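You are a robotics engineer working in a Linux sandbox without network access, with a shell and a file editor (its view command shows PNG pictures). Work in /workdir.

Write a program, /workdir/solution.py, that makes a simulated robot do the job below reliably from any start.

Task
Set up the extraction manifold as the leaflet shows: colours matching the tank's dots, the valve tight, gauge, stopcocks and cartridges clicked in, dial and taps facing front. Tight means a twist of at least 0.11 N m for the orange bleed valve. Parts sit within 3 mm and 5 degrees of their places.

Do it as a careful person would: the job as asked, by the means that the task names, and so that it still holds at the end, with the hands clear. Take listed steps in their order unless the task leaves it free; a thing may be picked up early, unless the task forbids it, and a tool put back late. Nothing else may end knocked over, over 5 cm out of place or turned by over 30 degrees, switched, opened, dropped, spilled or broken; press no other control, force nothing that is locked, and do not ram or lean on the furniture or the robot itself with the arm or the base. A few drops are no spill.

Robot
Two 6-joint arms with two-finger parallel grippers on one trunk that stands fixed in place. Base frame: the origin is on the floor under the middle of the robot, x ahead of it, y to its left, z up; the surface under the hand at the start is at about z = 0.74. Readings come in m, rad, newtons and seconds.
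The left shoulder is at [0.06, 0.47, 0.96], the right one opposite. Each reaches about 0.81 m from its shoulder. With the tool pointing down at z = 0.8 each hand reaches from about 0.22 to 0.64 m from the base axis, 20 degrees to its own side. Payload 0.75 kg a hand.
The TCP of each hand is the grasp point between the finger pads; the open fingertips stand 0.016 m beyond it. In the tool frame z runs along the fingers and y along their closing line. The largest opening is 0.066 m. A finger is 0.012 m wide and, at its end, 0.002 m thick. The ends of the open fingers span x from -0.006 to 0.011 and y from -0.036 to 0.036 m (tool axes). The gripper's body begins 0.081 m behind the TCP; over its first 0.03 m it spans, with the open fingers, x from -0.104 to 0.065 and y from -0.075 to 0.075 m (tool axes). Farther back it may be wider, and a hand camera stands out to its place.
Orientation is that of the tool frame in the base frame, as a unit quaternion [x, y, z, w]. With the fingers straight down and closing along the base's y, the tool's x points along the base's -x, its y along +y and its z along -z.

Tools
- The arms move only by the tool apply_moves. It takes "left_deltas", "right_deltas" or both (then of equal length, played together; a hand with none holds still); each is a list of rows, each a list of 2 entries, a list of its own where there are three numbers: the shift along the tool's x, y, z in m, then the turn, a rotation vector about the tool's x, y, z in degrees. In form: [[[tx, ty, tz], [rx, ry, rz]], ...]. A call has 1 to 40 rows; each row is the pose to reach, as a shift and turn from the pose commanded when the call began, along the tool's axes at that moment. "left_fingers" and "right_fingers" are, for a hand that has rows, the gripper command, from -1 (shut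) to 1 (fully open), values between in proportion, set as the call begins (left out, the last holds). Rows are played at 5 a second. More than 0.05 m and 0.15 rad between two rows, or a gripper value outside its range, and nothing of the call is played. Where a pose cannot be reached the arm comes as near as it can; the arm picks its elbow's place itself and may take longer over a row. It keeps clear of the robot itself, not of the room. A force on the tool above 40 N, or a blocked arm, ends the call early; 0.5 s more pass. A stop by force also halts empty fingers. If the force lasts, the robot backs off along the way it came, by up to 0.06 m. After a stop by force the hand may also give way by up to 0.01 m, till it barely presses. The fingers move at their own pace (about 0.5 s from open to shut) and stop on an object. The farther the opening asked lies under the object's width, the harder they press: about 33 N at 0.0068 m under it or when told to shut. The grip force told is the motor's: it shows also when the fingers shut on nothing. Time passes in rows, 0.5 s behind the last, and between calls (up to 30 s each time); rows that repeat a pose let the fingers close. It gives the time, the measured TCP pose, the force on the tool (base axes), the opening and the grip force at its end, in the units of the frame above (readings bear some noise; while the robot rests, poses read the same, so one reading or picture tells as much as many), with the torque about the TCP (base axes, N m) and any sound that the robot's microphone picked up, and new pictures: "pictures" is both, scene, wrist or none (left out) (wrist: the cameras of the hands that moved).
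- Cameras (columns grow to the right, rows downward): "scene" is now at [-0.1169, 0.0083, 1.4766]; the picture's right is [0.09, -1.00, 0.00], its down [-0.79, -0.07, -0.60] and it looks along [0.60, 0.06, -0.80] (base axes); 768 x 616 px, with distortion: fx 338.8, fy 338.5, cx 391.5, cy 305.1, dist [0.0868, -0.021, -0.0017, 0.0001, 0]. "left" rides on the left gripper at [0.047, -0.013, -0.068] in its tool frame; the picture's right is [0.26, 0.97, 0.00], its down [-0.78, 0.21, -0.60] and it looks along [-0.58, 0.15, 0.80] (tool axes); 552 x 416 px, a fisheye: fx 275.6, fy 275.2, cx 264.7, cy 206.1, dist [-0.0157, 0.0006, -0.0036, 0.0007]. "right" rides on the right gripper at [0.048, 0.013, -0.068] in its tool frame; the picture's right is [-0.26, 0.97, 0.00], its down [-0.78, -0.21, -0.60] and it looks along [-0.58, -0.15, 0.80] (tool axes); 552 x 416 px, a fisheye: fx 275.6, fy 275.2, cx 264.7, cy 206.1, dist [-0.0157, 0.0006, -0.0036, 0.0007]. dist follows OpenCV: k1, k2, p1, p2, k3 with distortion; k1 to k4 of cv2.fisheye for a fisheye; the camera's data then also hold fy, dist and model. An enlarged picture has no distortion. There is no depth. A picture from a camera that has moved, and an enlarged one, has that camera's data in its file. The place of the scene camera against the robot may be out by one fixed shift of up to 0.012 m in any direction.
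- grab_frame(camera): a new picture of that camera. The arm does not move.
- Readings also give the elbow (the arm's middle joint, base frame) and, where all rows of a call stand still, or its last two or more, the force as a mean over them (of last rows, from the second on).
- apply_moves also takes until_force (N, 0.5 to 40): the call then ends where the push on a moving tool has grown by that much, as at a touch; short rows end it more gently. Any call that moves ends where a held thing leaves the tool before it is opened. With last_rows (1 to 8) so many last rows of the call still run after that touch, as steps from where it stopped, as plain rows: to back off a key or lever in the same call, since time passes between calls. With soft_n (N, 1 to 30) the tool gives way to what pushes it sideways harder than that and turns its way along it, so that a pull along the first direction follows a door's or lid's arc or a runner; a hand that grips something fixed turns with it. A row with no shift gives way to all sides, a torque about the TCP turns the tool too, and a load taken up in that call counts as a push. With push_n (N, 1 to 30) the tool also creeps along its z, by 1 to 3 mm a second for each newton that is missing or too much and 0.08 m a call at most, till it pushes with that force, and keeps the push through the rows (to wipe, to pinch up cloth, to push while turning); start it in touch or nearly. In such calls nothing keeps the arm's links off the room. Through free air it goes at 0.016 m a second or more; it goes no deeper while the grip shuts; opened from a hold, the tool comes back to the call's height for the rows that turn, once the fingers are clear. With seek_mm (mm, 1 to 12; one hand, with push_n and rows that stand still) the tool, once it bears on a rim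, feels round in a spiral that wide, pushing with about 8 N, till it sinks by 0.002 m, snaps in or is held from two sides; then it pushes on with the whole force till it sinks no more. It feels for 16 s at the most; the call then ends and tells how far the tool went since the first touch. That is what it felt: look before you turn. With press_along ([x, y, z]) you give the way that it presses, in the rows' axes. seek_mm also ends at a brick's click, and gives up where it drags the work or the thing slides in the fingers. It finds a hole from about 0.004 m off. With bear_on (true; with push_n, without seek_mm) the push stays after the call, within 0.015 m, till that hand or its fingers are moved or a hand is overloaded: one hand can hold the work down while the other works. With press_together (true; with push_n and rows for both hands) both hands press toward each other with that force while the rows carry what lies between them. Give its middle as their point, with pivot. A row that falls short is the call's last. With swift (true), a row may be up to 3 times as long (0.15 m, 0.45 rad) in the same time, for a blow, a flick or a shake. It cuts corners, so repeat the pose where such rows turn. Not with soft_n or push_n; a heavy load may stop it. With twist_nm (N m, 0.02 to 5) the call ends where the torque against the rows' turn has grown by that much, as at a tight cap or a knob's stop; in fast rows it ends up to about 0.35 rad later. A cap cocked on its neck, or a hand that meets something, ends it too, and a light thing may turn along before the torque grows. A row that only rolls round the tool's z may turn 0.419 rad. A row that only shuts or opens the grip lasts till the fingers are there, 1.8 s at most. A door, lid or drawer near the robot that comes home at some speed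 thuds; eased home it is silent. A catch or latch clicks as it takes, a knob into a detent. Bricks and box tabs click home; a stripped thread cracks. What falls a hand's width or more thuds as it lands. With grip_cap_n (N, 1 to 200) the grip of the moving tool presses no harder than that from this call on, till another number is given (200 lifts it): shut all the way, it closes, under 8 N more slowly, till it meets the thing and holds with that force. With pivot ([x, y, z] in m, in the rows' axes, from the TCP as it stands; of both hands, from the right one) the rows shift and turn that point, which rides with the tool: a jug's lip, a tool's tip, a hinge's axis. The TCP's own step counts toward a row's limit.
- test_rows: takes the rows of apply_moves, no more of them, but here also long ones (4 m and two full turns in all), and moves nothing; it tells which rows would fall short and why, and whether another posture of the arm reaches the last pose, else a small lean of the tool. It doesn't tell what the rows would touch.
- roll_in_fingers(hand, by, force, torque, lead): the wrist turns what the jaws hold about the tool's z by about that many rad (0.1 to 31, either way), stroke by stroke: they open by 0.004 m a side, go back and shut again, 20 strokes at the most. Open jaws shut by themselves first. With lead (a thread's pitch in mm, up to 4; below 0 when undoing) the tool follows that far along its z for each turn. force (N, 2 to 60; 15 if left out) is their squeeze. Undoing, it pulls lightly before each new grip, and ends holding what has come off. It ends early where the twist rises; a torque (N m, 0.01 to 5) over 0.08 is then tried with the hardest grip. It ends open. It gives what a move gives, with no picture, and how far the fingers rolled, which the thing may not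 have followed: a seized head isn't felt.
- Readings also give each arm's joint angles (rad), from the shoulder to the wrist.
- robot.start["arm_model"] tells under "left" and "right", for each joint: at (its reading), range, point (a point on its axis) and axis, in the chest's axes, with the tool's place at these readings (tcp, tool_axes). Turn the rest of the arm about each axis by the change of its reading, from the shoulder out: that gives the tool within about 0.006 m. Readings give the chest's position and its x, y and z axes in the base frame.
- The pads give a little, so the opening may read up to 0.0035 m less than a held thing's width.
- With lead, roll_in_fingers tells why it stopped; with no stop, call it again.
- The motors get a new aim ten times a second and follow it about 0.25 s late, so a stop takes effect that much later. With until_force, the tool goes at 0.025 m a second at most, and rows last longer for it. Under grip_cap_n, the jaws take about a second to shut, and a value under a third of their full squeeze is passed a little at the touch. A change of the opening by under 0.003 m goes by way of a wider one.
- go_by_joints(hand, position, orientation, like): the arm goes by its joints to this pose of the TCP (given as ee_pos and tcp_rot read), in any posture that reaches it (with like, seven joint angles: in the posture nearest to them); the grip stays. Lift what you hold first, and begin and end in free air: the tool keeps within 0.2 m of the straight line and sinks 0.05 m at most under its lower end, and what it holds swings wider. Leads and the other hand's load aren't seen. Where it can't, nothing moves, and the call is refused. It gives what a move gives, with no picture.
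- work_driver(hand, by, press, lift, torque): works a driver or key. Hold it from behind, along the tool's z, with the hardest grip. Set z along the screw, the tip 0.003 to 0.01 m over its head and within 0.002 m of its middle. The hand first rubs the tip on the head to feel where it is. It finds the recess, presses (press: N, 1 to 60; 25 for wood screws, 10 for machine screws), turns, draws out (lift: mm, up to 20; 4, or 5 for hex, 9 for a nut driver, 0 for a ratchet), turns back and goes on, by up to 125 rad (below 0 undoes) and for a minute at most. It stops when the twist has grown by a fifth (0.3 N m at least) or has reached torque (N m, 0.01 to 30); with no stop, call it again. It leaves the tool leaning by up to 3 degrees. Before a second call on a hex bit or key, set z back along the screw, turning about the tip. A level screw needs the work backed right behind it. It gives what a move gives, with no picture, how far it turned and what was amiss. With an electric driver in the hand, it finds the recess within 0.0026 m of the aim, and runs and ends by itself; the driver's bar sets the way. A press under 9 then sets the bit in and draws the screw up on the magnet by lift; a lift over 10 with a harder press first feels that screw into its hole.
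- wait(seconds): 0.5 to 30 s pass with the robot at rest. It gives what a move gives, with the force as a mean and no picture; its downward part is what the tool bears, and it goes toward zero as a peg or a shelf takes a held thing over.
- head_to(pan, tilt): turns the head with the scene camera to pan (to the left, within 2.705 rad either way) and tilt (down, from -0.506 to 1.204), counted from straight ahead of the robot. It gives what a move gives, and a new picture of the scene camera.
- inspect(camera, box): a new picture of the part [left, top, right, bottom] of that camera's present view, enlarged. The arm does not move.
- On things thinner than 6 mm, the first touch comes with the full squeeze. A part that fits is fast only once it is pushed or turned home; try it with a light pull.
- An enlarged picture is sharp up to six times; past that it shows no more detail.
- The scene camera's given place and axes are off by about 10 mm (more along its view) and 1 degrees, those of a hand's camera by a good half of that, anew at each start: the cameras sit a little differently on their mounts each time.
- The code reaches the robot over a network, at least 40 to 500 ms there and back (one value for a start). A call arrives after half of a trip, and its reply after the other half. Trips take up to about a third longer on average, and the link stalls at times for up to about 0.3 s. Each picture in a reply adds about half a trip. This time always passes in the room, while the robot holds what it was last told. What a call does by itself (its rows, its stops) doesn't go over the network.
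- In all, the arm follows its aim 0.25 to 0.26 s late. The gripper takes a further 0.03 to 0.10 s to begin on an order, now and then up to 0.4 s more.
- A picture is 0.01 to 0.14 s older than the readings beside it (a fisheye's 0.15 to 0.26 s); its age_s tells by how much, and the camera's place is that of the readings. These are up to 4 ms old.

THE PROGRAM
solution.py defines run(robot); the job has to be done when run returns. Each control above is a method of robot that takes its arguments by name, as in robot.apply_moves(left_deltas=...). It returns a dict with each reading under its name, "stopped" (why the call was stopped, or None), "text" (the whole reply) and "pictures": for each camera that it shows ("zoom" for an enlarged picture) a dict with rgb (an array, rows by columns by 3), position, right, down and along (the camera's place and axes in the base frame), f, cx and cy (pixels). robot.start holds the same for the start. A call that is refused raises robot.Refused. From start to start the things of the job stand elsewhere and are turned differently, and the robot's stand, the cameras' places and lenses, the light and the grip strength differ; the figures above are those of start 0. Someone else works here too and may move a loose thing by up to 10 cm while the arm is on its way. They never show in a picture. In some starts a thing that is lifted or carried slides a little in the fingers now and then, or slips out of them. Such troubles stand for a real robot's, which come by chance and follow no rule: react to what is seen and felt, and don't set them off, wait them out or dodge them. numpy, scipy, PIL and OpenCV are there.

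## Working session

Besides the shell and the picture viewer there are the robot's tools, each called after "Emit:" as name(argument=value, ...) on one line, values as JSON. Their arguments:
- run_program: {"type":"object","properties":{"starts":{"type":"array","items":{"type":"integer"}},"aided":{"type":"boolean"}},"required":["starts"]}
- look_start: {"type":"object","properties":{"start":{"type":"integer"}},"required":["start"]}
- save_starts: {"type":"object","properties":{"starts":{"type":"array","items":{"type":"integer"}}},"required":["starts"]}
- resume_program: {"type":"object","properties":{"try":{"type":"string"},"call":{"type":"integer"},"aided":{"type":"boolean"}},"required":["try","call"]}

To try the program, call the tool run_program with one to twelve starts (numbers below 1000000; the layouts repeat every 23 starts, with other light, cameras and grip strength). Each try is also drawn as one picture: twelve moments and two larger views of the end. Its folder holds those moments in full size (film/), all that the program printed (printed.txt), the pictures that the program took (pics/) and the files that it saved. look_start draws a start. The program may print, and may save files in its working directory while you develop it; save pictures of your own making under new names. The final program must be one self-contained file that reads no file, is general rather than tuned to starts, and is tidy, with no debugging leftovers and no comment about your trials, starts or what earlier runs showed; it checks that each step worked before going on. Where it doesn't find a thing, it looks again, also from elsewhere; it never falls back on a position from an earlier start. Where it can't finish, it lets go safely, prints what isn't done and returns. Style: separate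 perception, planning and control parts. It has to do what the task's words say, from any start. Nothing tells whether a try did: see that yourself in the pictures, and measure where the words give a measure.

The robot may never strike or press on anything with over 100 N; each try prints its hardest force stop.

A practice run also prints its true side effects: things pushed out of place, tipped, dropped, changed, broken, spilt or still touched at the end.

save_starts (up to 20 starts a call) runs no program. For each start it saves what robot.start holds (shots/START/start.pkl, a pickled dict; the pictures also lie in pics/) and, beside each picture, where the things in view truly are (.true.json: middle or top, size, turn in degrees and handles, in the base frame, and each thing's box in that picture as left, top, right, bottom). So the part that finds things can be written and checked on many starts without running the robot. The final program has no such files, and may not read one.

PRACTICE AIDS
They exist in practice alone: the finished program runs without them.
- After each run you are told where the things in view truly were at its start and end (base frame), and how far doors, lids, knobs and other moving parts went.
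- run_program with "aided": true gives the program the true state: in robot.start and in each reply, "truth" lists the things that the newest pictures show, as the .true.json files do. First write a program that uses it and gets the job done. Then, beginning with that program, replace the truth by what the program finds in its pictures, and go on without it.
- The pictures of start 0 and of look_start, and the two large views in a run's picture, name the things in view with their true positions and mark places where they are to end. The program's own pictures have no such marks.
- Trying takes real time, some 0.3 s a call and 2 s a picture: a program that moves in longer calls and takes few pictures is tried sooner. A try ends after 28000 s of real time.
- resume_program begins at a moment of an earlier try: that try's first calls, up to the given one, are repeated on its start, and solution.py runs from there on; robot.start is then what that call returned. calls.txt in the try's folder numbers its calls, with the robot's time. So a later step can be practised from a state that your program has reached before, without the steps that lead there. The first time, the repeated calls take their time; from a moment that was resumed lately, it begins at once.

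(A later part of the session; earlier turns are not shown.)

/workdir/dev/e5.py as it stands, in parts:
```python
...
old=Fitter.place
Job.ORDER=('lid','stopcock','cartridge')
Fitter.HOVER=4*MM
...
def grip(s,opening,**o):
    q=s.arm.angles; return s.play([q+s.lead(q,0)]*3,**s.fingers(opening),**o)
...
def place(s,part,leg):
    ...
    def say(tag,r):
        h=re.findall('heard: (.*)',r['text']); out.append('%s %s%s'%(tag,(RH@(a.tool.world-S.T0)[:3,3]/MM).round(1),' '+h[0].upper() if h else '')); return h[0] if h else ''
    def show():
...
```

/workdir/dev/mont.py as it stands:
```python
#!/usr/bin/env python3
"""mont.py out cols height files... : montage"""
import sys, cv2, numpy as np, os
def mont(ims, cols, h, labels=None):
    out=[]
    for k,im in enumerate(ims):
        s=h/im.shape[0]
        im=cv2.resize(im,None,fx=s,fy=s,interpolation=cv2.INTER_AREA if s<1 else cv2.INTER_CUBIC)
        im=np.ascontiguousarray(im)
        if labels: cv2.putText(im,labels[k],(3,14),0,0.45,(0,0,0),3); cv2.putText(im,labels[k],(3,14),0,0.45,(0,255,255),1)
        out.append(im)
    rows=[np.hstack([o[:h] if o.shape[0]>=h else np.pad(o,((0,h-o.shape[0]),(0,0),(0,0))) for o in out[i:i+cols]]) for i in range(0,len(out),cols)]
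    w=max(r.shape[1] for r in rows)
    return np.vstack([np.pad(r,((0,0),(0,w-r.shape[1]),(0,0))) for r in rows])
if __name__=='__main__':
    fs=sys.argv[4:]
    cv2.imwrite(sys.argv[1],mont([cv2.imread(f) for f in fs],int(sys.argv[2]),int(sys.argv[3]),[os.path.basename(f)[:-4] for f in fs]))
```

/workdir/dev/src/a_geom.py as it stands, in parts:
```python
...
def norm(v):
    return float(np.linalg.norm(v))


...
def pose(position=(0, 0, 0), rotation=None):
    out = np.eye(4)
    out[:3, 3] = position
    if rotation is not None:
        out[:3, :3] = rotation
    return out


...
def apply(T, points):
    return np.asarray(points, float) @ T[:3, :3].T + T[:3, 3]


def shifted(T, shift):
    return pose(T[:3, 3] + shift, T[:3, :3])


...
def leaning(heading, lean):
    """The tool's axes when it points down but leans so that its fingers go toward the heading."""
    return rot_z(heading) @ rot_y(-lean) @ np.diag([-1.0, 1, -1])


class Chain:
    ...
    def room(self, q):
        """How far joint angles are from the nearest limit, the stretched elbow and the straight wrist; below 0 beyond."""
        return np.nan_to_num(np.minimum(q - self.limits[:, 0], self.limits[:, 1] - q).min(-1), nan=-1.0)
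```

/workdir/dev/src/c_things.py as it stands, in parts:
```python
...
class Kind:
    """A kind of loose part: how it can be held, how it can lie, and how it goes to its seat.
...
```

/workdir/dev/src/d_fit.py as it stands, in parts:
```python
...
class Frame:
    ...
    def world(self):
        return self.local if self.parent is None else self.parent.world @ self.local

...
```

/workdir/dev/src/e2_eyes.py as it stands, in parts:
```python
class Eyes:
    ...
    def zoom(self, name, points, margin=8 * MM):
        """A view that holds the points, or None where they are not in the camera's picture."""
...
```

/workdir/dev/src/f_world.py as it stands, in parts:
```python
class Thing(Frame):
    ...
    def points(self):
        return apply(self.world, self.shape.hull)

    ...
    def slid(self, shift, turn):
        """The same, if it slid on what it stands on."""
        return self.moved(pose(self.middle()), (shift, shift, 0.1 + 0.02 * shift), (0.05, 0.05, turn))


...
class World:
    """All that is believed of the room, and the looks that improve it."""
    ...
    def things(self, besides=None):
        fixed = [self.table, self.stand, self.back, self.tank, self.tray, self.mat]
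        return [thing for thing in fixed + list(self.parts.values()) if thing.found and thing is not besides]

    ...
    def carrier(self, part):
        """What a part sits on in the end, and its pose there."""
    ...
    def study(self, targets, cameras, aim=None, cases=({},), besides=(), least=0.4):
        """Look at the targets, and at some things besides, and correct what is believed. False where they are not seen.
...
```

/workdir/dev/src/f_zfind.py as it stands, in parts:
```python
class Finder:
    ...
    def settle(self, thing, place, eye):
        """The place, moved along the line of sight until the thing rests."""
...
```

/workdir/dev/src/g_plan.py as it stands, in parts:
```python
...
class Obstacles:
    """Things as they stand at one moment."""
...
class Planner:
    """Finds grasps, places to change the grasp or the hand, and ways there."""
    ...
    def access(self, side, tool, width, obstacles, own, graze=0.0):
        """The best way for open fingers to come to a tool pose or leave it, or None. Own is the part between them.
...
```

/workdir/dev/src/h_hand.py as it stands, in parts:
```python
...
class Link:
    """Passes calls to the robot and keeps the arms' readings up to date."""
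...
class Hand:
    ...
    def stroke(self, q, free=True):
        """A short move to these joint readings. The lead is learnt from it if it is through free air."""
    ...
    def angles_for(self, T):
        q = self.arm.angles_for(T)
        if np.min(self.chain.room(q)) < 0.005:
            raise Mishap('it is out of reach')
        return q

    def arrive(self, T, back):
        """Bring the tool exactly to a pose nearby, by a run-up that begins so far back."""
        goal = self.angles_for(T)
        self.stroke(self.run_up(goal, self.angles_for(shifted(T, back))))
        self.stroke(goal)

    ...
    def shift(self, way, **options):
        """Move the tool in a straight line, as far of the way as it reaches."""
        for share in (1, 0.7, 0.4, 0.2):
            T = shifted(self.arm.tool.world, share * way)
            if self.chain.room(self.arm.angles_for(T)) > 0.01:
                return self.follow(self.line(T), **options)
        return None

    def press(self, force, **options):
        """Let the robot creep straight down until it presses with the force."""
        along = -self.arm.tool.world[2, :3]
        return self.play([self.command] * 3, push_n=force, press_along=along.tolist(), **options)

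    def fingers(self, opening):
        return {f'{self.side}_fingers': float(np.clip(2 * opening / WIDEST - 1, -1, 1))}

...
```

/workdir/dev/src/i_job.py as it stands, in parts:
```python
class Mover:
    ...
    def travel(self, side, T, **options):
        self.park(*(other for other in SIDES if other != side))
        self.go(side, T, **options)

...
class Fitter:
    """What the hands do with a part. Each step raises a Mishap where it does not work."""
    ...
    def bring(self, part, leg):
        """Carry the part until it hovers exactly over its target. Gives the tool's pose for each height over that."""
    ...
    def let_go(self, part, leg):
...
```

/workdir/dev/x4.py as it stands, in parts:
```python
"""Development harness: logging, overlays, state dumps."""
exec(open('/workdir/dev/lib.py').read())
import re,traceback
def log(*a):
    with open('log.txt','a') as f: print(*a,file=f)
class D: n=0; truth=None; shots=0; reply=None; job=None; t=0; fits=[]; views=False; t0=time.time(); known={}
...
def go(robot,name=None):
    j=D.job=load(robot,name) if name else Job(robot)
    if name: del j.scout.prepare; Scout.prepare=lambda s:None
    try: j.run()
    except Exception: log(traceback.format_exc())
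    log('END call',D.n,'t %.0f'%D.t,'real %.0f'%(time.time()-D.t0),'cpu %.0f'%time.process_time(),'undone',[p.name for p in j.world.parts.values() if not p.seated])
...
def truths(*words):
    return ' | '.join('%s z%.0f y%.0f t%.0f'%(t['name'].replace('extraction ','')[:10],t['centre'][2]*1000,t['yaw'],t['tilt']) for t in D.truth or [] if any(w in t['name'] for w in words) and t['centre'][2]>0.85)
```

```bash
cd /workdir; sed -n '/PLAN call 259/,/C open/p' runs/040_start3/log.txt | cut -c1-190;  sed -n '/PLAN call 352/,/C open/p' runs/040_start3/log.txt | cut -c1-190; sed -n '/PLAN call 1[5-9].*red stop/,/PLAN call 334/p' runs/040_start6/log.txt | cut -c1-170 | head -60
cat > solution.py <<'EOF'
import sys; sys.path.insert(0,'/workdir/dev')
from x4 import *
old=Fitter.place
Job.ORDER=('lid','stopcock','cartridge')
Fitter.HOVER=4*MM
st=World.study
World.study=lambda s,*a,**k: st(s,*a,**{**k,'least':0.3})
od=Planner.order
Planner.order=lambda s,parts: parts if len(parts)==1 else [p for p in parts if p.name.split()[0] in ('blue','green')]
lg=Planner.leg
def leg(s,part):
    if part.kind.name=='cartridge':
        h=np.array([apply(g,FINGERTIP-EZ*Kind.DEPTH)[2] for g in part.kind.grasps])/MM
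        part.kind.costs=np.where(h>35,0,9.)
    return lg(s,part)
Planner.leg=leg
class S: n=0; settle={}; last=None
lc=Link.call
def call(s,name,**k):
    before=[a.tool.world[:3,3].copy() for a in s.arms]; r=lc(s,name,**k)
    d=max(norm(a.tool.world[:3,3]-b) for a,b in zip(s.arms,before))/MM
    if name=='wait' or name=='inspect': S.settle.setdefault(S.last+'>'+name,[]).append(d)
    S.last=name
    return r
Link.call=call
def place(s,part,leg):
    if not leg.final or part.kind.name!='cartridge': return old(s,part,leg)
    w=s.world; hand=s.hands[leg.side]; a=hand.arm; k=part.name.split()[0]; cock=w.carrier(part)[0]; out=[]
    def say(tag,r):
        h=re.findall('heard: (.*)',r['text']); out.append('%s %s w%.1f%s'%(tag,((a.tool.world-S.T0)[:3,3]/MM).round(1),a.width/MM,' '+h[0].upper() if h else '')); return h[0] if h else ''
    def show():
        w.eyes.zoom(leg.side,np.vstack([cock.points(),part.points()]),5*MM)
        log('   C',' | '.join(out),'=>',truths(k).replace(k,'')); out.clear()
    tool_at=s.bring(part,leg); S.T0=tool_at(0)
    say('seek',hand.press(9,seek_mm=2.5)); show()
    say('up',hand.stroke(hand.angles_for(tool_at(3*MM)),free=False)); say('p',hand.press(5))
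    part.fast=True; s.let_go(part,leg); show()
    best=None
    for lean,hd in itertools.product((90,80,70),(0,15,30,45)):
        R=leaning(hd*DEG,lean*DEG); G=pose(apply(cock.world,EZ*26*MM)-R@(FINGERTIP-EZ*3*MM),R)
        if a.chain.room(a.angles_for(G))>0.1 and a.chain.room(a.angles_for(shifted(G,-R[:,2]*35*MM)))>0.1:
            ac=s.planner.access(leg.side,G,12*MM,Obstacles([t for t in w.things(cock)]),Obstacles([cock]),2*MM)
            if ac and (not best or ac.cost<best[0].cost): best=ac,G,lean,hd
    ac,G,lean,hd=best; log('   C side',lean,hd,ac.opening,ac.cost); S.T0=G; loc=inv(cock.world)@G
    s.mover.travel(leg.side,shifted(G,ac.back),**hand.fingers(ac.opening))
    w.study([cock],[leg.side,'scene'],besides=[part],cases=[{cock:cock.slid(0.5,5)}]); S.T0=G=cock.world@loc
    hand.arrive(G,ac.back); say('at',D.reply); show(); say('grip',hand.grip(0)); show()
    if 'snap' not in say('p5',hand.press(5)):
        show()
        say('up',hand.stroke(hand.angles_for(shifted(G,EZ*5*MM)),free=False)); show()
        say('p5',hand.press(5))
    show()
    say('open',hand.grip(ac.opening)); hand.shift(ac.back); show()
    for key,v in S.settle.items(): log('   C settle',key,len(v),np.percentile(v,[50,90,100]).round(2))
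Fitter.place=place
def run(robot):
    go(robot)
EOF
```

```text
PLAN call 259 yellow cartridge right final h 42 lean 20 pick 20@30 put 20@46 gap 7.0  0.1s
  v61 ok 1/1 r cartridge 91/163 tray 74/77 f98 s1.3 [-0.5  0.1  0.1  0.1  0.2  0. ] err [ 5.8 12.2 -0.2] tilt 0/0
  v62 ok 1/3 r cartridge 55/121 f91 s1.3 [ 1.   0.1 -0.4  0.6 -0.1  0.1] err [ 6.  12.9 -0.5] tilt 1/1 alt 0.55 0.57 0.57
  v63 ok 1/4 r+s cartridge 60/132,79/14 stopcock 96/28,85/33 f80 s2.4 [-1.4 -0.5 -1.6 -1.3  3.1  0. ] err [ 4.2 12.6 -0.9] tilt 0/4 alt 0.62 0.62 0.62 0.62
  v65 ok 1/4 r+s cartridge 59/159,46/13 stopcock 100/32,93/29 f72 s0.9 [-0.3 -0.1 -0.1 -0.2  0.4 -0. ] err [ 3.9 11.9 -1.6] tilt 3/0 alt 0.58 0.59 0.59 0.58
  hover call 281 [-0.2 -0.4 11.   0.1  0.  -0.1] inhand [-2.2 -0.6 -2.1 -0.8  3.6  0.2] w 14.3 calls 13
   C hover [-0.4 -0.3 11. ] | down [ 0.  -0.1  5.1] =>  sto z879 y-89 t0 |  car z929 y-74 t4
  v67 ok 1/1 r+s cartridge 82/168,93/28 stopcock 100/21,95/19 f91 s3.0 [ 0.3  0.6 -2.7 -0.  -0.1  0. ] err [ 3.2 12.   0.3] tilt 0/0
   C open [-0.5 -0.4  4.2] =>  sto z879 y-89 t0 |  car z924 y-73 t0
PLAN call 352 blue cartridge right final h 42 lean 20 pick 20@-0 put 20@46 gap 7.0  0.1s
  v83 ok 1/1 r cartridge 91/161 tray 84/69 f100 s1.8 [-0.6  0.3  0.1 -0.1  0.1  0. ] err [ 4.4 12.5 -0.1] tilt 0/0
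  v84 ok 1/1 r cartridge 73/109 f100 s0.6 [ 1.3 -0.2  0.3 -0.3 -1.2 -0. ] err [ 4.5 12.   0.4] tilt 0/1
  v85 ok 1/4 r+s cartridge 52/128,25/12 stopcock 90/30,77/31 f87 s2.8 [-1.2  0.6 -2.   1.   3.6  0. ] err [ 4.4 12.1 -1.7] tilt 1/4 alt 0.49 0.47 0.47 0.49
  v87 ok 1/4 r+s cartridge 54/162,31/13 stopcock 100/31,84/25 f91 s1.5 [-0.1 -0.1 -0.2 -0.   0.4  0. ] err [ 4.9 12.7 -1.8] tilt 3/0 alt 0.52 0.51 0.51 0.52
  hover call 376 [-0.2 -0.  11.2 -0.  -0.2  0.1] inhand [-1.6  0.2 -2.2  0.6  3.   0. ] w 14.3 calls 15
   C hover [-0.4 -0.1 11.1] | down [ 0.1 -0.9  5.3] =>  stopc z879 y-90 t0 |  cartr z929 y-45 t4
  v89 ok 1/1 r+s cartridge 85/163,70/43 stopcock 100/21,94/17 f78 s3.1 [ 0.4  0.7 -3.3  0.1  0.  -0. ] err [ 4.3 12.2  0. ] tilt 0/0
   C open [-0.2 -0.6  4.4] =>  stopc z879 y-90 t0 |  cartr z924 y-49 t0
PLAN call 183 red stopcock right to [0.35 0.  ] tilt 0 h 25 lean 10 pick 10@44 put 10@45 gap 7.0  0.7s
  v45 ok 1/1 r stopcock 78/97 tray 0/0 f50 s0.7 [-0.1  0.1  0.   0.2 -0.1  0.1] err [5.2 2.7 0.3] tilt 0/0 yaw -1/-1.1
  v46 ok 1/1 r stopcock 81/103 f86 s0.8 [-0.3 -0.2 -0.2  0.4 -0.7 -0.2] err [5.  2.7 0.4] tilt 0/1 yaw -2/-1.6
  v47 ok 1/1 r stopcock 77/100 f85 s0.3 [-0.  -0.   0.1  0.  -0.1 -0. ] err [4.7 2.9 0.6] tilt 1/0 yaw 0/-0.2
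  hover call 200 [ 0.3 -0.   4.2  0.1  0.  -0.2] inhand [-0.5 -0.6  0.1  0.6 -0.8 -0.5] w 11.0 calls 7
  lower 0.6 calls 2 off [0.4 0.4]
  v48 FAIL 1/2 r+s stopcock 0/106,0/24 f100 s1.3 [0. 0. 0. 0. 0. 0.] err [12.5 13.5 11. ] tilt 90/0 alt 0.00 0.13
MISHAP call 207 red stopcock it did not stay where it was put | let_go < place < place < step
  v50 ok 1/1 s tank 96/134 lid 94/203 s0.7 [-0.   0.1 -0.   0.  -0.   0. ] 
  v51 ok 1/1 s tray 79/235 s0.7 [-0.1 -0.   0.   0.  -0.   0. ] 
  v52 ok 1/1 s mat 96/125 s0.6 [-0.2 -0.  -0.   0.  -0.  -0. ] 
  v53 ok 1/1 s valve 100/43 s0.1 [-0.1 -0.   0.  -0.   0.1  0. ] err [5.  3.3 0.7] tilt 0/0
  v54 ok 1/1 s gauge 73/77 s0.5 [-0.1 -0.2 -0.1 -0.1  0.2  0. ] err [5.1 3.5 0.5] tilt 0/1 yaw -1/-1.6
  v55 ok 1/1 s rack 98/167 s0.1 [ 0.  0. -0.  0. -0.  0.] err [ 5.5  2.5 -0.3] tilt 11/11 yaw -173/6.9
  v56 ok 1/1 s tube 96/48 s0.1 [ 0.1  0.1 -0.   0.1 -0.   0. ] err [5.  3.8 0.3] tilt 0/0
  v57 ok 1/1 s tube 96/50 s0.1 [ 0.  0. -0.  0.  0. -0.] err [5.3 3.8 0.4] tilt 0/0
  v58 ok 1/1 s tube 93/46 s0.1 [ 0.   0.1 -0.   0.  -0.   0. ] err [5.5 4.  0.5] tilt 0/0
  v59 ok 1/1 s tube 100/48 s0.1 [-0.  0.  0. -0.  0.  0.] err [5.  3.7 0.5] tilt 0/0
  v60 ok 1/1 s cartridge 100/61 s0.2 [-0.   0.  -0.1  0.   0.1  0. ] err [ 5.8  3.3 -0.3] tilt 0/0
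  v61 ok 1/1 s cartridge 93/61 s0.2 [-0.1  0.1  0.1  0.   0.  -0. ] err [ 4.9  3.2 -0.2] tilt 0/0
  v62 ok 1/1 s cartridge 97/65 s0.1 [ 0.  0.  0.  0. -0. -0.] err [ 5.3  3.  -0.3] tilt 0/0
  v63 ok 1/1 s cartridge 94/67 s0.1 [-0. -0. -0. -0.  0.  0.] err [ 5.5  3.  -0.2] tilt 0/0
  v64 pin red stopcock True 0.76 0.35 0.67 0.44 0.76 [ 0.344 -0.011  0.744] err [ 6.   2.2 -1. ] tilt 90/88
SURVEY call 228 tank [0.491 0.063 0.74 ] lost [] lying ['red stopcock']
PLAN call 228 red stopcock left final h 28 lean 90 pick 7@-120 put 90@-90 gap 4.0  0.7s
  v65 pin red stopcock True 0.73 0.72 0.45 0.37 0.73 [ 0.343 -0.012  0.746] err [4.6 1.3 1.4] tilt 90/88
MISHAP call 235 red stopcock the fingers did not shut on it | grasp < take < step
  v66 ok 1/1 s tank 96/134 lid 95/204 s0.5 [ 0.1  0.1  0.  -0.  -0.   0. ] 
  v67 ok 1/1 s tray 80/235 s0.5 [-0.  0.  0.  0. -0.  0.] 
  v68 ok 1/1 s mat 95/125 s0.5 [-0.1 -0.   0.  -0.  -0.  -0. ] 
  v69 ok 1/1 s valve 100/43 s0.1 [-0.  0.  0. -0.  0.  0.] err [4.9 3.4 0.7] tilt 0/0
  v70 ok 1/1 s gauge 74/77 s0.3 [ 0.  -0.1 -0.1 -0.1  0.1  0. ] err [5.1 3.5 0.4] tilt 0/1 yaw -1/-1.5
  v71 ok 1/1 s rack 98/167 s0.1 [ 0.  0. -0.  0. -0.  0.] err [ 5.3  2.5 -0.3] tilt 11/11 yaw -173/6.9
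  v72 ok 1/1 s tube 98/48 s0.1 [ 0.  0. -0.  0. -0.  0.] err [4.9 3.9 0.3] tilt 0/0
  v73 ok 1/1 s tube 96/50 s0.0 [-0.  0. -0.  0.  0. -0.] err [5.2 3.9 0.4] tilt 0/0
  v74 ok 1/1 s tube 93/46 s0.1 [ 0.  0.  0.  0. -0.  0.] err [5.5 4.1 0.5] tilt 0/0
  v75 ok 1/1 s tube 100/48 s0.0 [-0.  0.  0. -0.  0.  0.] err [4.9 3.8 0.5] tilt 0/0
  v76 ok 1/1 s stopcock 62/56 s5.7 [ 4.2  2.4 -4.8  0.3 -1.6 -1.2] err [2.1 5.  4.1] tilt 90/88
  v77 ok 1/1 s cartridge 100/61 s0.1 [ 0. -0. -0.  0.  0. -0.] err [ 5.3  5.2 -0.4] tilt 0/0
  v78 ok 1/1 s cartridge 93/61 s0.1 [-0.1  0.   0.1  0.   0.  -0. ] err [ 4.3  5.2 -0.1] tilt 0/0
  v79 ok 1/1 s cartridge 97/65 s0.0 [-0.  0.  0.  0. -0. -0.] err [ 4.7  4.9 -0.3] tilt 0/0
  v80 ok 1/1 s cartridge 94/67 s0.1 [-0.  0.  0. -0.  0.  0.] err [ 4.8  4.9 -0.2] tilt 0/0
SURVEY call 255 tank [0.49  0.065 0.74 ] lost [] lying ['red stopcock']
PLAN call 255 red stopcock left final h 28 lean 75 pick 15@-121 put 75@-90 gap 7.0  0.6s
  v81 pin red stopcock True 0.86 0.79 0.54 0.51 0.86 [ 0.353 -0.011  0.748] err [7.2 3.4 2.7] tilt 90/90
  v82 ok 1/1 l stopcock 74/109 f91 s2.8 [ 0.8  1.7  0.9  0.  -0.6 -1.9] err [7.9 2.5 1.4] tilt 90/90
  v83 ok 1/1 l+s stopcock 76/88,76/29 lid 85/153,92/53 f96 s2.2 [ 0.   0.3 -0.1  0.6  0.  -4. ] err [4.  4.4 0.2] tilt 0/1 yaw -9/-4.2
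  v85 ok 1/1 l+s stopcock 79/101,77/30 lid 75/137,85/48 f100 s1.8 [-0.   0.   0.  -0.  -0.1 -1.7] err [4.1 5.3 0.4] tilt 0/0 yaw -4/-1.8
  hover call 281 [-0.2  0.4 10.   0.2 -0.2 -0.1] inhand [ 0.1  1.4 -0.3  0.8 -0.3 -7.6] w 11.0 calls 17
   call 282 apply_moves ['the left tool went since the first touch: [-0.0001, -0.0015, -0.0059]', 'stopped in row 3 (left hand): it sank and bears again, or is held from 
MISHAP call 282 red stopcock it did not click | place < place < step
  v87 ok 1/1 s tank 98/134 lid 94/204 s0.5 [-0.1  0.  -0.   0.  -0.   0. ] 
  v88 ok 1/1 s tray 81/235 s0.3 [-0.  0.  0.  0. -0.  0.] 
  v89 ok 1/1 s mat 97/125 s0.4 [-0.1 -0.   0.  -0.  -0.  -0. ] 
  v90 ok 1/1 s valve 100/43 s0.1 [-0. -0.  0. -0.  0.  0.] err [4.1 5.5 0.7] tilt 0/0
  v91 ok 1/1 s gauge 75/77 s0.3 [ 0.  -0.1 -0.1 -0.   0.   0. ] err [4.5 5.6 0.3] tilt 0/1 yaw -1/-1.4
  v92 ok 1/1 s rack 98/167 s0.1 [-0. -0.  0. -0.  0. -0.] err [ 3.8  4.5 -0.6] tilt 11/11 yaw -173/7.0
  v93 ok 1/1 s tube 96/48 s0.1 [ 0.  0. -0.  0. -0.  0.] err [4.2 6.2 0.3] tilt 0/0
  v94 ok 1/1 s tube 96/50 s0.0 [ 0. -0. -0. -0.  0.  0.] err [4.3 6.2 0.4] tilt 0/0
  v95 ok 1/1 s tube 93/46 s0.0 [ 0.  0.  0.  0. -0.  0.] err [4.8 6.4 0.5] tilt 0/0
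```

Emit:
run_program(starts=[3], aided=true)

```text
start 3: the program ran to its end; ended at 371 s after 310 calls; force stops 1, the hardest at 40 N; side effects: none; picture: runs/041_start3/film.png
truly, at the start (base frame, m): white tube rack middle [0.323, 0.237, 0.794], turned 58.0 degrees; cream manifold lid middle [0.528, 0.265, 0.772], turned -89.0 degrees; red collection tube middle [0.533, -0.447, 0.787], turned -90.0 degrees; yellow collection tube middle [0.533, -0.339, 0.787], turned -90.0 degrees; green collection tube middle [0.533, -0.501, 0.787], turned -90.0 degrees; blue collection tube middle [0.533, -0.393, 0.787], turned -90.0 degrees; red stopcock middle [0.339, -0.386, 0.765], turned -67.0 degrees; red extraction cartridge middle [0.473, -0.501, 0.786], turned -90.0 degrees; yellow stopcock middle [0.354, -0.501, 0.766], turned -90.0 degrees; yellow extraction cartridge middle [0.473, -0.447, 0.786], turned -90.0 degrees; green stopcock middle [0.354, -0.339, 0.766], turned -90.0 degrees; green extraction cartridge middle [0.473, -0.393, 0.786], turned -90.0 degrees; blue stopcock middle [0.354, -0.447, 0.766], turned -90.0 degrees; blue extraction cartridge middle [0.473, -0.339, 0.786], turned -90.0 degrees; vacuum gauge middle [0.414, -0.474, 0.78], turned -90.0 degrees; orange bleed valve middle [0.398, -0.379, 0.765], turned -127.0 degrees
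truly, at the end (base frame, m): white tube rack middle [0.323, 0.237, 0.794], turned 58.0 degrees; cream manifold lid middle [0.486, -0.09, 0.868], turned -90.0 degrees; red collection tube middle [0.533, -0.447, 0.787], turned -90.0 degrees; yellow collection tube middle [0.533, -0.339, 0.787], turned -90.0 degrees; green collection tube middle [0.533, -0.501, 0.787], turned -90.0 degrees; blue collection tube middle [0.533, -0.393, 0.787], turned -90.0 degrees; red stopcock middle [0.339, -0.386, 0.765], turned -67.0 degrees; red extraction cartridge middle [0.473, -0.501, 0.786], turned -90.0 degrees; yellow stopcock middle [0.354, -0.501, 0.766], turned -90.0 degrees; yellow extraction cartridge middle [0.473, -0.447, 0.786], turned -90.0 degrees; green stopcock middle [0.482, -0.131, 0.88], turned -88.0 degrees; green extraction cartridge middle [0.486, -0.131, 0.924], turned -43.0 degrees; blue stopcock middle [0.482, -0.173, 0.879], turned -88.0 degrees; blue extraction cartridge middle [0.486, -0.172, 0.923], turned -42.0 degrees; vacuum gauge middle [0.414, -0.474, 0.78], turned -90.0 degrees; orange bleed valve middle [0.398, -0.379, 0.765], turned -127.0 degrees
lid: it did not go down
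lid: stopped in row 5 (left hand): the force on the tool passed its limit at 40 N (the readings are from after the stop); the commanded pose is now the measured one
Not done: valve, gauge, rack, red tube, yellow tube, green tube, blue tube, red stopcock, yellow stopcock, red cartridge, yellow cartridge
```

```bash
cd /workdir; for d in runs/041_*; do echo $d; grep -E '^   C|^PLAN.*cartridge|REPAIR|go_by.*pop|MISHAP|Error' $d/log.txt | cut -c1-260; done | head -120
```

```text
runs/041_start3
MISHAP call 94 lid it did not go down | place < place < step
MISHAP in recover 97 stopped in row 5 (left hand): the force on the tool passed its limit at 40 N (the readings are from after the stop); the commanded pose is now the measured one | heed < play < follow < go < park < get_clear < recover
PLAN call 198 green cartridge right final h 42 lean 20 pick 20@-15 put 20@31 gap 7.0  0.1s
   C seek [ 1.7  2.6 -1.9] w14.4 SNAP, POP =>  stop z879 y-89 t3 |  cart z923 y-44 t3
   C up [1.5 1.5 1.5] w14.4 | p [ 2.   1.5 -0.9] w14.4 =>  stop z880 y-89 t0 |  cart z924 y-44 t0
   C side 80 0 0.026000000000000002 0.0
   C at [-0.3  0.3  0.2] w26.0 =>  stop z880 y-89 t0 |  cart z924 y-44 t0
   C grip [ 0.7  0.8 -0. ] w13.8 =>  stop z880 y-89 t0 |  cart z924 y-44 t0
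   C p5 [ 1.7  1.7 -1.5] w13.8 =>  stop z878 y-89 t0 |  cart z923 y-44 t0
   C up [ 0.1 -0.5  3.7] w13.8 =>  stop z884 y-89 t0 |  cart z929 y-44 t0
   C p5 [-0.8 -0.6  4.7] w13.8 =>  stop z885 y-89 t0 |  cart z929 y-44 t0
   C open [-1.  -0.7  4.6] w26.1 =>  stop z880 y-88 t0 |  cart z924 y-43 t0
   C settle head_to>wait 1 [0.17 0.17 0.17]
   C settle wait>inspect 43 [0. 0. 0.]
   C settle inspect>inspect 57 [0. 0. 0.]
   C settle apply_moves>wait 30 [0.39 0.84 1.95]
   C settle go_by_joints>wait 12 [1.19 1.91 1.92]
PLAN call 257 blue cartridge right final h 42 lean 20 pick 20@-0 put 20@46 gap 7.0  0.1s
   C seek [ 1.1  0.5 -1.5] w14.1 SNAP, POP =>  stopc z879 y-90 t2 |  cartr z923 y-44 t3
   C up [0.1 0.3 3. ] w14.1 | p [1.6 1.3 4.7] w14.1 =>  stopc z880 y-89 t0 |  cartr z924 y-44 t0
   C side 80 0 0.026000000000000002 0.0
   C at [-0.   0.5 -0.1] w26.1 =>  stopc z880 y-89 t0 |  cartr z924 y-44 t0
   C grip [ 1.5  2.  -0.9] w13.5 =>  stopc z880 y-87 t5 |  cartr z924 y-42 t5
   C p5 [ 1.5  2.1 -2. ] w13.5 SNAP =>  stopc z879 y-87 t4 |  cartr z923 y-42 t5
   C open [ 1.5  2.2 -2.2] w25.6 =>  stopc z879 y-88 t0 |  cartr z923 y-42 t0
   C settle head_to>wait 1 [0.17 0.17 0.17]
   C settle wait>inspect 54 [0. 0. 0.]
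   C settle inspect>inspect 62 [0. 0. 0.]
   C settle apply_moves>wait 38 [0.37 0.77 1.95]
   C settle go_by_joints>wait 15 [1.23 1.9  1.92]
```

```bash
cd /workdir
python dev/mont.py /tmp/m.png 4 600 runs/040_start3/v062_*.jpg runs/040_start3/v063_*.jpg runs/040_start3/v065_*.jpg runs/040_start3/v067_*.jpg; cat dev/src/d_fit.py | sed -n '/^class Edges/,$p'
```

```text
class Edges:
    """The edge points of some things that a view should show, with the paints at their two sides."""

    def __init__(self, view, targets, things, spacing=9):
        self.view, self.targets = view, targets
        C = view.camera.world
        eye = C[:3, 3]
        found = []
        for k, thing in enumerate(targets):
            T = thing.world
            own, along = thing.shape.outline(apply(inv(T), eye), spacing / view.f)
            found.append(np.column_stack([own, apply(T, own), along @ T[:3, :3].T, np.full(len(own), k)]))
        found = np.vstack(found)
        index = np.flatnonzero(((found[:, 3:6] - eye) @ C[:3, 2] > 0.02) & view.holds(view.project(found[:, 3:6]), 4))
        own, points, along, owner = np.hsplit(found[index], [3, 6, 9])
        pixels = view.project(points)
        normals = unit(view.project(points + along * 1e-5) - pixels)[:, ::-1] * [1, -1]
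        distance = np.linalg.norm(points - eye, axis=1)
        gap = np.clip(0.35 * MM * view.f / distance, 1.5, 4)[:, None]
        depth, paint, _ = view.cast(things, np.vstack([pixels, pixels + gap * normals, pixels - gap * normals]))
        depth, paint = depth.reshape(3, -1), paint.reshape(3, -1)
        clear = (depth[0] > distance - 0.4 * MM) & (depth[1:].min(0) > distance - 2 * MM - 6 * gap[:, 0] * distance / view.f)
        keep = clear & (paint[1] != paint[2]) & ~np.isin(paint[1:], VAGUE).all(0)
        self.index, self.own, self.owner = index[keep], own[keep], owner[keep, 0].astype(int)
        self.points, self.pixels, self.normals = points[keep], pixels[keep], normals[keep]
        self.paints, self.scale = paint[1:, keep], view.f / distance[keep]

    def __len__(self):
        return len(self.points)

    def search(self, reach):
        """Look along the normals, so many pixels far, for the three likeliest edges at each point."""
        step = max(0.7, reach / 14)
        side = max(2, round(2.1 / step))
        n = math.ceil(reach / step) + side
        line = self.pixels[:, None] + self.normals[:, None] * (np.arange(-n, n + 1) * step)[None, :, None]
        across = self.normals[:, None, ::-1] * [1.5, -1.5]
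        rgb = sum(self.view.colours(line + s * across, 0.6 * step) for s in (-1, 0, 1)) / 3
        change = np.linalg.norm(rgb[:, 2:] - rgb[:, :-2], axis=2)
        level = rgb[:, 1:-1].max(2)
        scores, rows = paint_scores(rgb), np.arange(len(self))
        first, second = scores[rows, :, self.paints[0]], scores[rows, :, self.paints[1]]
        vague = np.isin(self.paints, VAGUE)[..., None]
        first, second = np.where(vague[0], 1 - 0.8 * second, first), np.where(vague[1], 1 - 0.8 * first, second)
        before, here, after = (change[:, side - 1 + k:change.shape[1] - side + 1 + k] for k in (-1, 0, 1))
        worth = (ramp(here / (0.15 + level[:, side - 1:level.shape[1] - side + 1]), 0.02, 0.2)
                 * (0.03 + first[:, 2 * side:]) * (0.15 + second[:, :-2 * side])
                 * (here > before) * (here >= after) * self.view.holds(line[:, side:-side], 2))
        worth = worth * np.sqrt(here / (here.max(1, keepdims=True) + 1e-6))
        best = np.argsort(-worth, axis=1)[:, :3]
        before, here, after, self.worth = (np.take_along_axis(v, best, 1) for v in (before, here, after, worth))
        fine = np.clip(0.5 * (before - after) / np.minimum(before - 2 * here + after, -1e-9), -0.5, 0.5)
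        self.offsets = (best - (n - side) + fine) * step

    def likeness(self, places, radius):
        """For each set of places of the points: how many find their two paints within the radius."""
        cell, maps = self.view.paints_within(radius)
        vague = np.isin(self.paints, VAGUE)
        wanted = np.where(vague, self.paints[::-1] + len(PAINTS), self.paints)
        found = 1
        for side, sign in enumerate((1, -1)):
            at = ((places + sign * 0.8 * radius * self.normals + 0.5) / cell + 1).astype(np.int32)
            found = found * maps[np.clip(at[..., 1], 0, maps.shape[0] - 1), np.clip(at[..., 0], 0, maps.shape[1] - 1), wanted[side]]
        return found.sum(-1)

    def slopes(self, frames, way=None):
        """How far each point moves along its normal (or another way in the picture) for a step of each frame."""
        C = self.view.camera.world
        p = apply(inv(C), self.points)
        way = self.normals if way is None else np.broadcast_to(way, self.normals.shape)
        pull = np.column_stack([way, -(way * p[:, :2]).sum(1) / p[:, 2]])
        pull = (pull * self.view.f / p[:, 2:]) @ C[:3, :3].T
        columns = []
        for frame in frames:
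            T = frame.world
            sign = np.array([t.rides_on(frame) for t in self.targets], float)[self.owner] - self.view.camera.rides_on(frame)
            own = pull @ T[:3, :3]
            columns.append(sign[:, None] * np.hstack([own, np.cross(apply(inv(T), self.points), own)]) @ frame.gain())
        return np.hstack(columns)


class Fit:
    """Moves the unsure frames until the shapes' edges lie on the edges in the pictures. Ends with keep or undo.

    A sighting is a view and the things to trace in it; any of the things given besides may hide them.
    """

    ALIKE = 5.0

    def __init__(self, belief, sightings, things):
        self.belief, self.sightings, self.things = belief, sightings, things
        carriers = {f for view, targets in sightings for end in [view.camera] + targets for f in end.line()}
        self.frames = [f for f in belief.frames if f in carriers]
        self.before = self.after = [f.state for f in self.frames]
        rows = belief.rows(self.frames)
        self.cov = belief.cov[np.ix_(rows, rows)]
        self.prior = self.info = np.linalg.inv(self.cov)
        self.step, self.edges = np.zeros(len(rows)), []

    def _trace(self, spacing):
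        return [e for e in (Edges(view, targets, self.things, spacing) for view, targets in self.sightings) if len(e) > 3]

    def _nudge(self, step):
        self.step = self.step + step
        for frame, own in zip(self.frames, step.reshape(-1, 6)):
            frame.nudge(own)
        self.after = [f.state for f in self.frames]

    def hunt(self, tries=1000):
        """A rough search through all that the belief allows, for when the edges may be far off."""
        edges = self._trace(14)
        if not edges:
            return self
        root = np.linalg.cholesky(self.cov)
        slopes = [np.stack([e.slopes(self.frames, way) for way in np.eye(2)], 1) @ root for e in edges]
        flat = np.concatenate(slopes).reshape(-1, len(root))
        sizes, ways = np.linalg.eigh(flat.T @ flat / len(flat))
        ways = ways[:, sizes > min(0.25, 0.5 * sizes[-1])]
        slopes = [s @ ways for s in slopes]
        ranges = [math.sqrt(np.median((s ** 2).sum((1, 2)))) for s in slopes]
        rng, best, width = np.random.default_rng(0), np.zeros((1, ways.shape[1])), 1.0
        while width * max(ranges) > 5:
            draws = best[rng.integers(len(best), size=tries)] + width * rng.normal(size=(tries, best.shape[1]))
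            draws = np.vstack([best, draws])
            score = -0.0015 * len(flat) * (draws ** 2).sum(1)
            for e, s, r in zip(edges, slopes, ranges):
                places = e.pixels + (draws @ s.reshape(-1, best.shape[1]).T).reshape(len(draws), -1, 2)
                score = score + e.likeness(places, max(3.0, 0.3 * width * r))
            best = draws[np.argsort(-score)[:12]]
            width, tries = width * 0.55, 400
        self._nudge(root @ ways @ best[0])
        return self

    def run(self, reaches=(14, 9, 5, 4)):
        """One round for each reach: how many pixels an edge may lie from where it is expected."""
        for reach in reaches:
            self.edges = self._trace(9)
            if self.edges:
                self._round(reach)
        return self

    def _round(self, reach):
        for e in self.edges:
            e.search(reach)
        J = np.vstack([e.slopes(self.frames) for e in self.edges])
        offsets, worth, scale = (np.concatenate([getattr(e, n) for e in self.edges]) for n in ('offsets', 'worth', 'scale'))
        noise = np.hypot(max(0.45, reach / 20), 0.1 * MM * scale)
        step = np.zeros(len(self.step))
        for share in (0.6, 0.4, 0.25, 0.15, 0.1, 0.05, 0, 0):
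            width = np.hypot(share * reach, 1.5 * noise)
            near = worth * np.exp(-0.5 * ((offsets - (J @ step)[:, None]) / width[:, None]) ** 2)
            total = near.sum(1)
            weight = total / (total + 0.12) / (self.ALIKE * (noise ** 2 + (0.2 * share * reach) ** 2))
            aim = (near * offsets).sum(1) / (total + 1e-12)
            self.info = self.prior + J.T @ (J * weight[:, None])
            step = np.linalg.solve(self.info, J.T @ (weight * aim) - self.prior @ self.step)
        self._nudge(step)
        for e, t in zip(self.edges, np.split(total, np.cumsum([len(e) for e in self.edges])[:-1])):
            e.matched = t > 0.12

    def support(self, thing):
        """The share of the thing's expected edge points that were found, and how many were expected."""
        found = [e.matched[e.owner == e.targets.index(thing)] for e in self.edges if thing in e.targets]
        found = np.concatenate(found) if found else np.zeros(0)
        return float(found.sum() / max(len(found), 1)), len(found)

    def surprise(self):
        """By how many deviations the frames had to move."""
        return math.sqrt(self.step @ self.prior @ self.step)

    def keep(self):
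        for frame, state in zip(self.frames, self.after):
            frame.state = state
        self.belief.learn(self.frames, self.step, np.linalg.inv(self.info))

    def undo(self):
        for frame, state in zip(self.frames, self.before):
            frame.state = state
```

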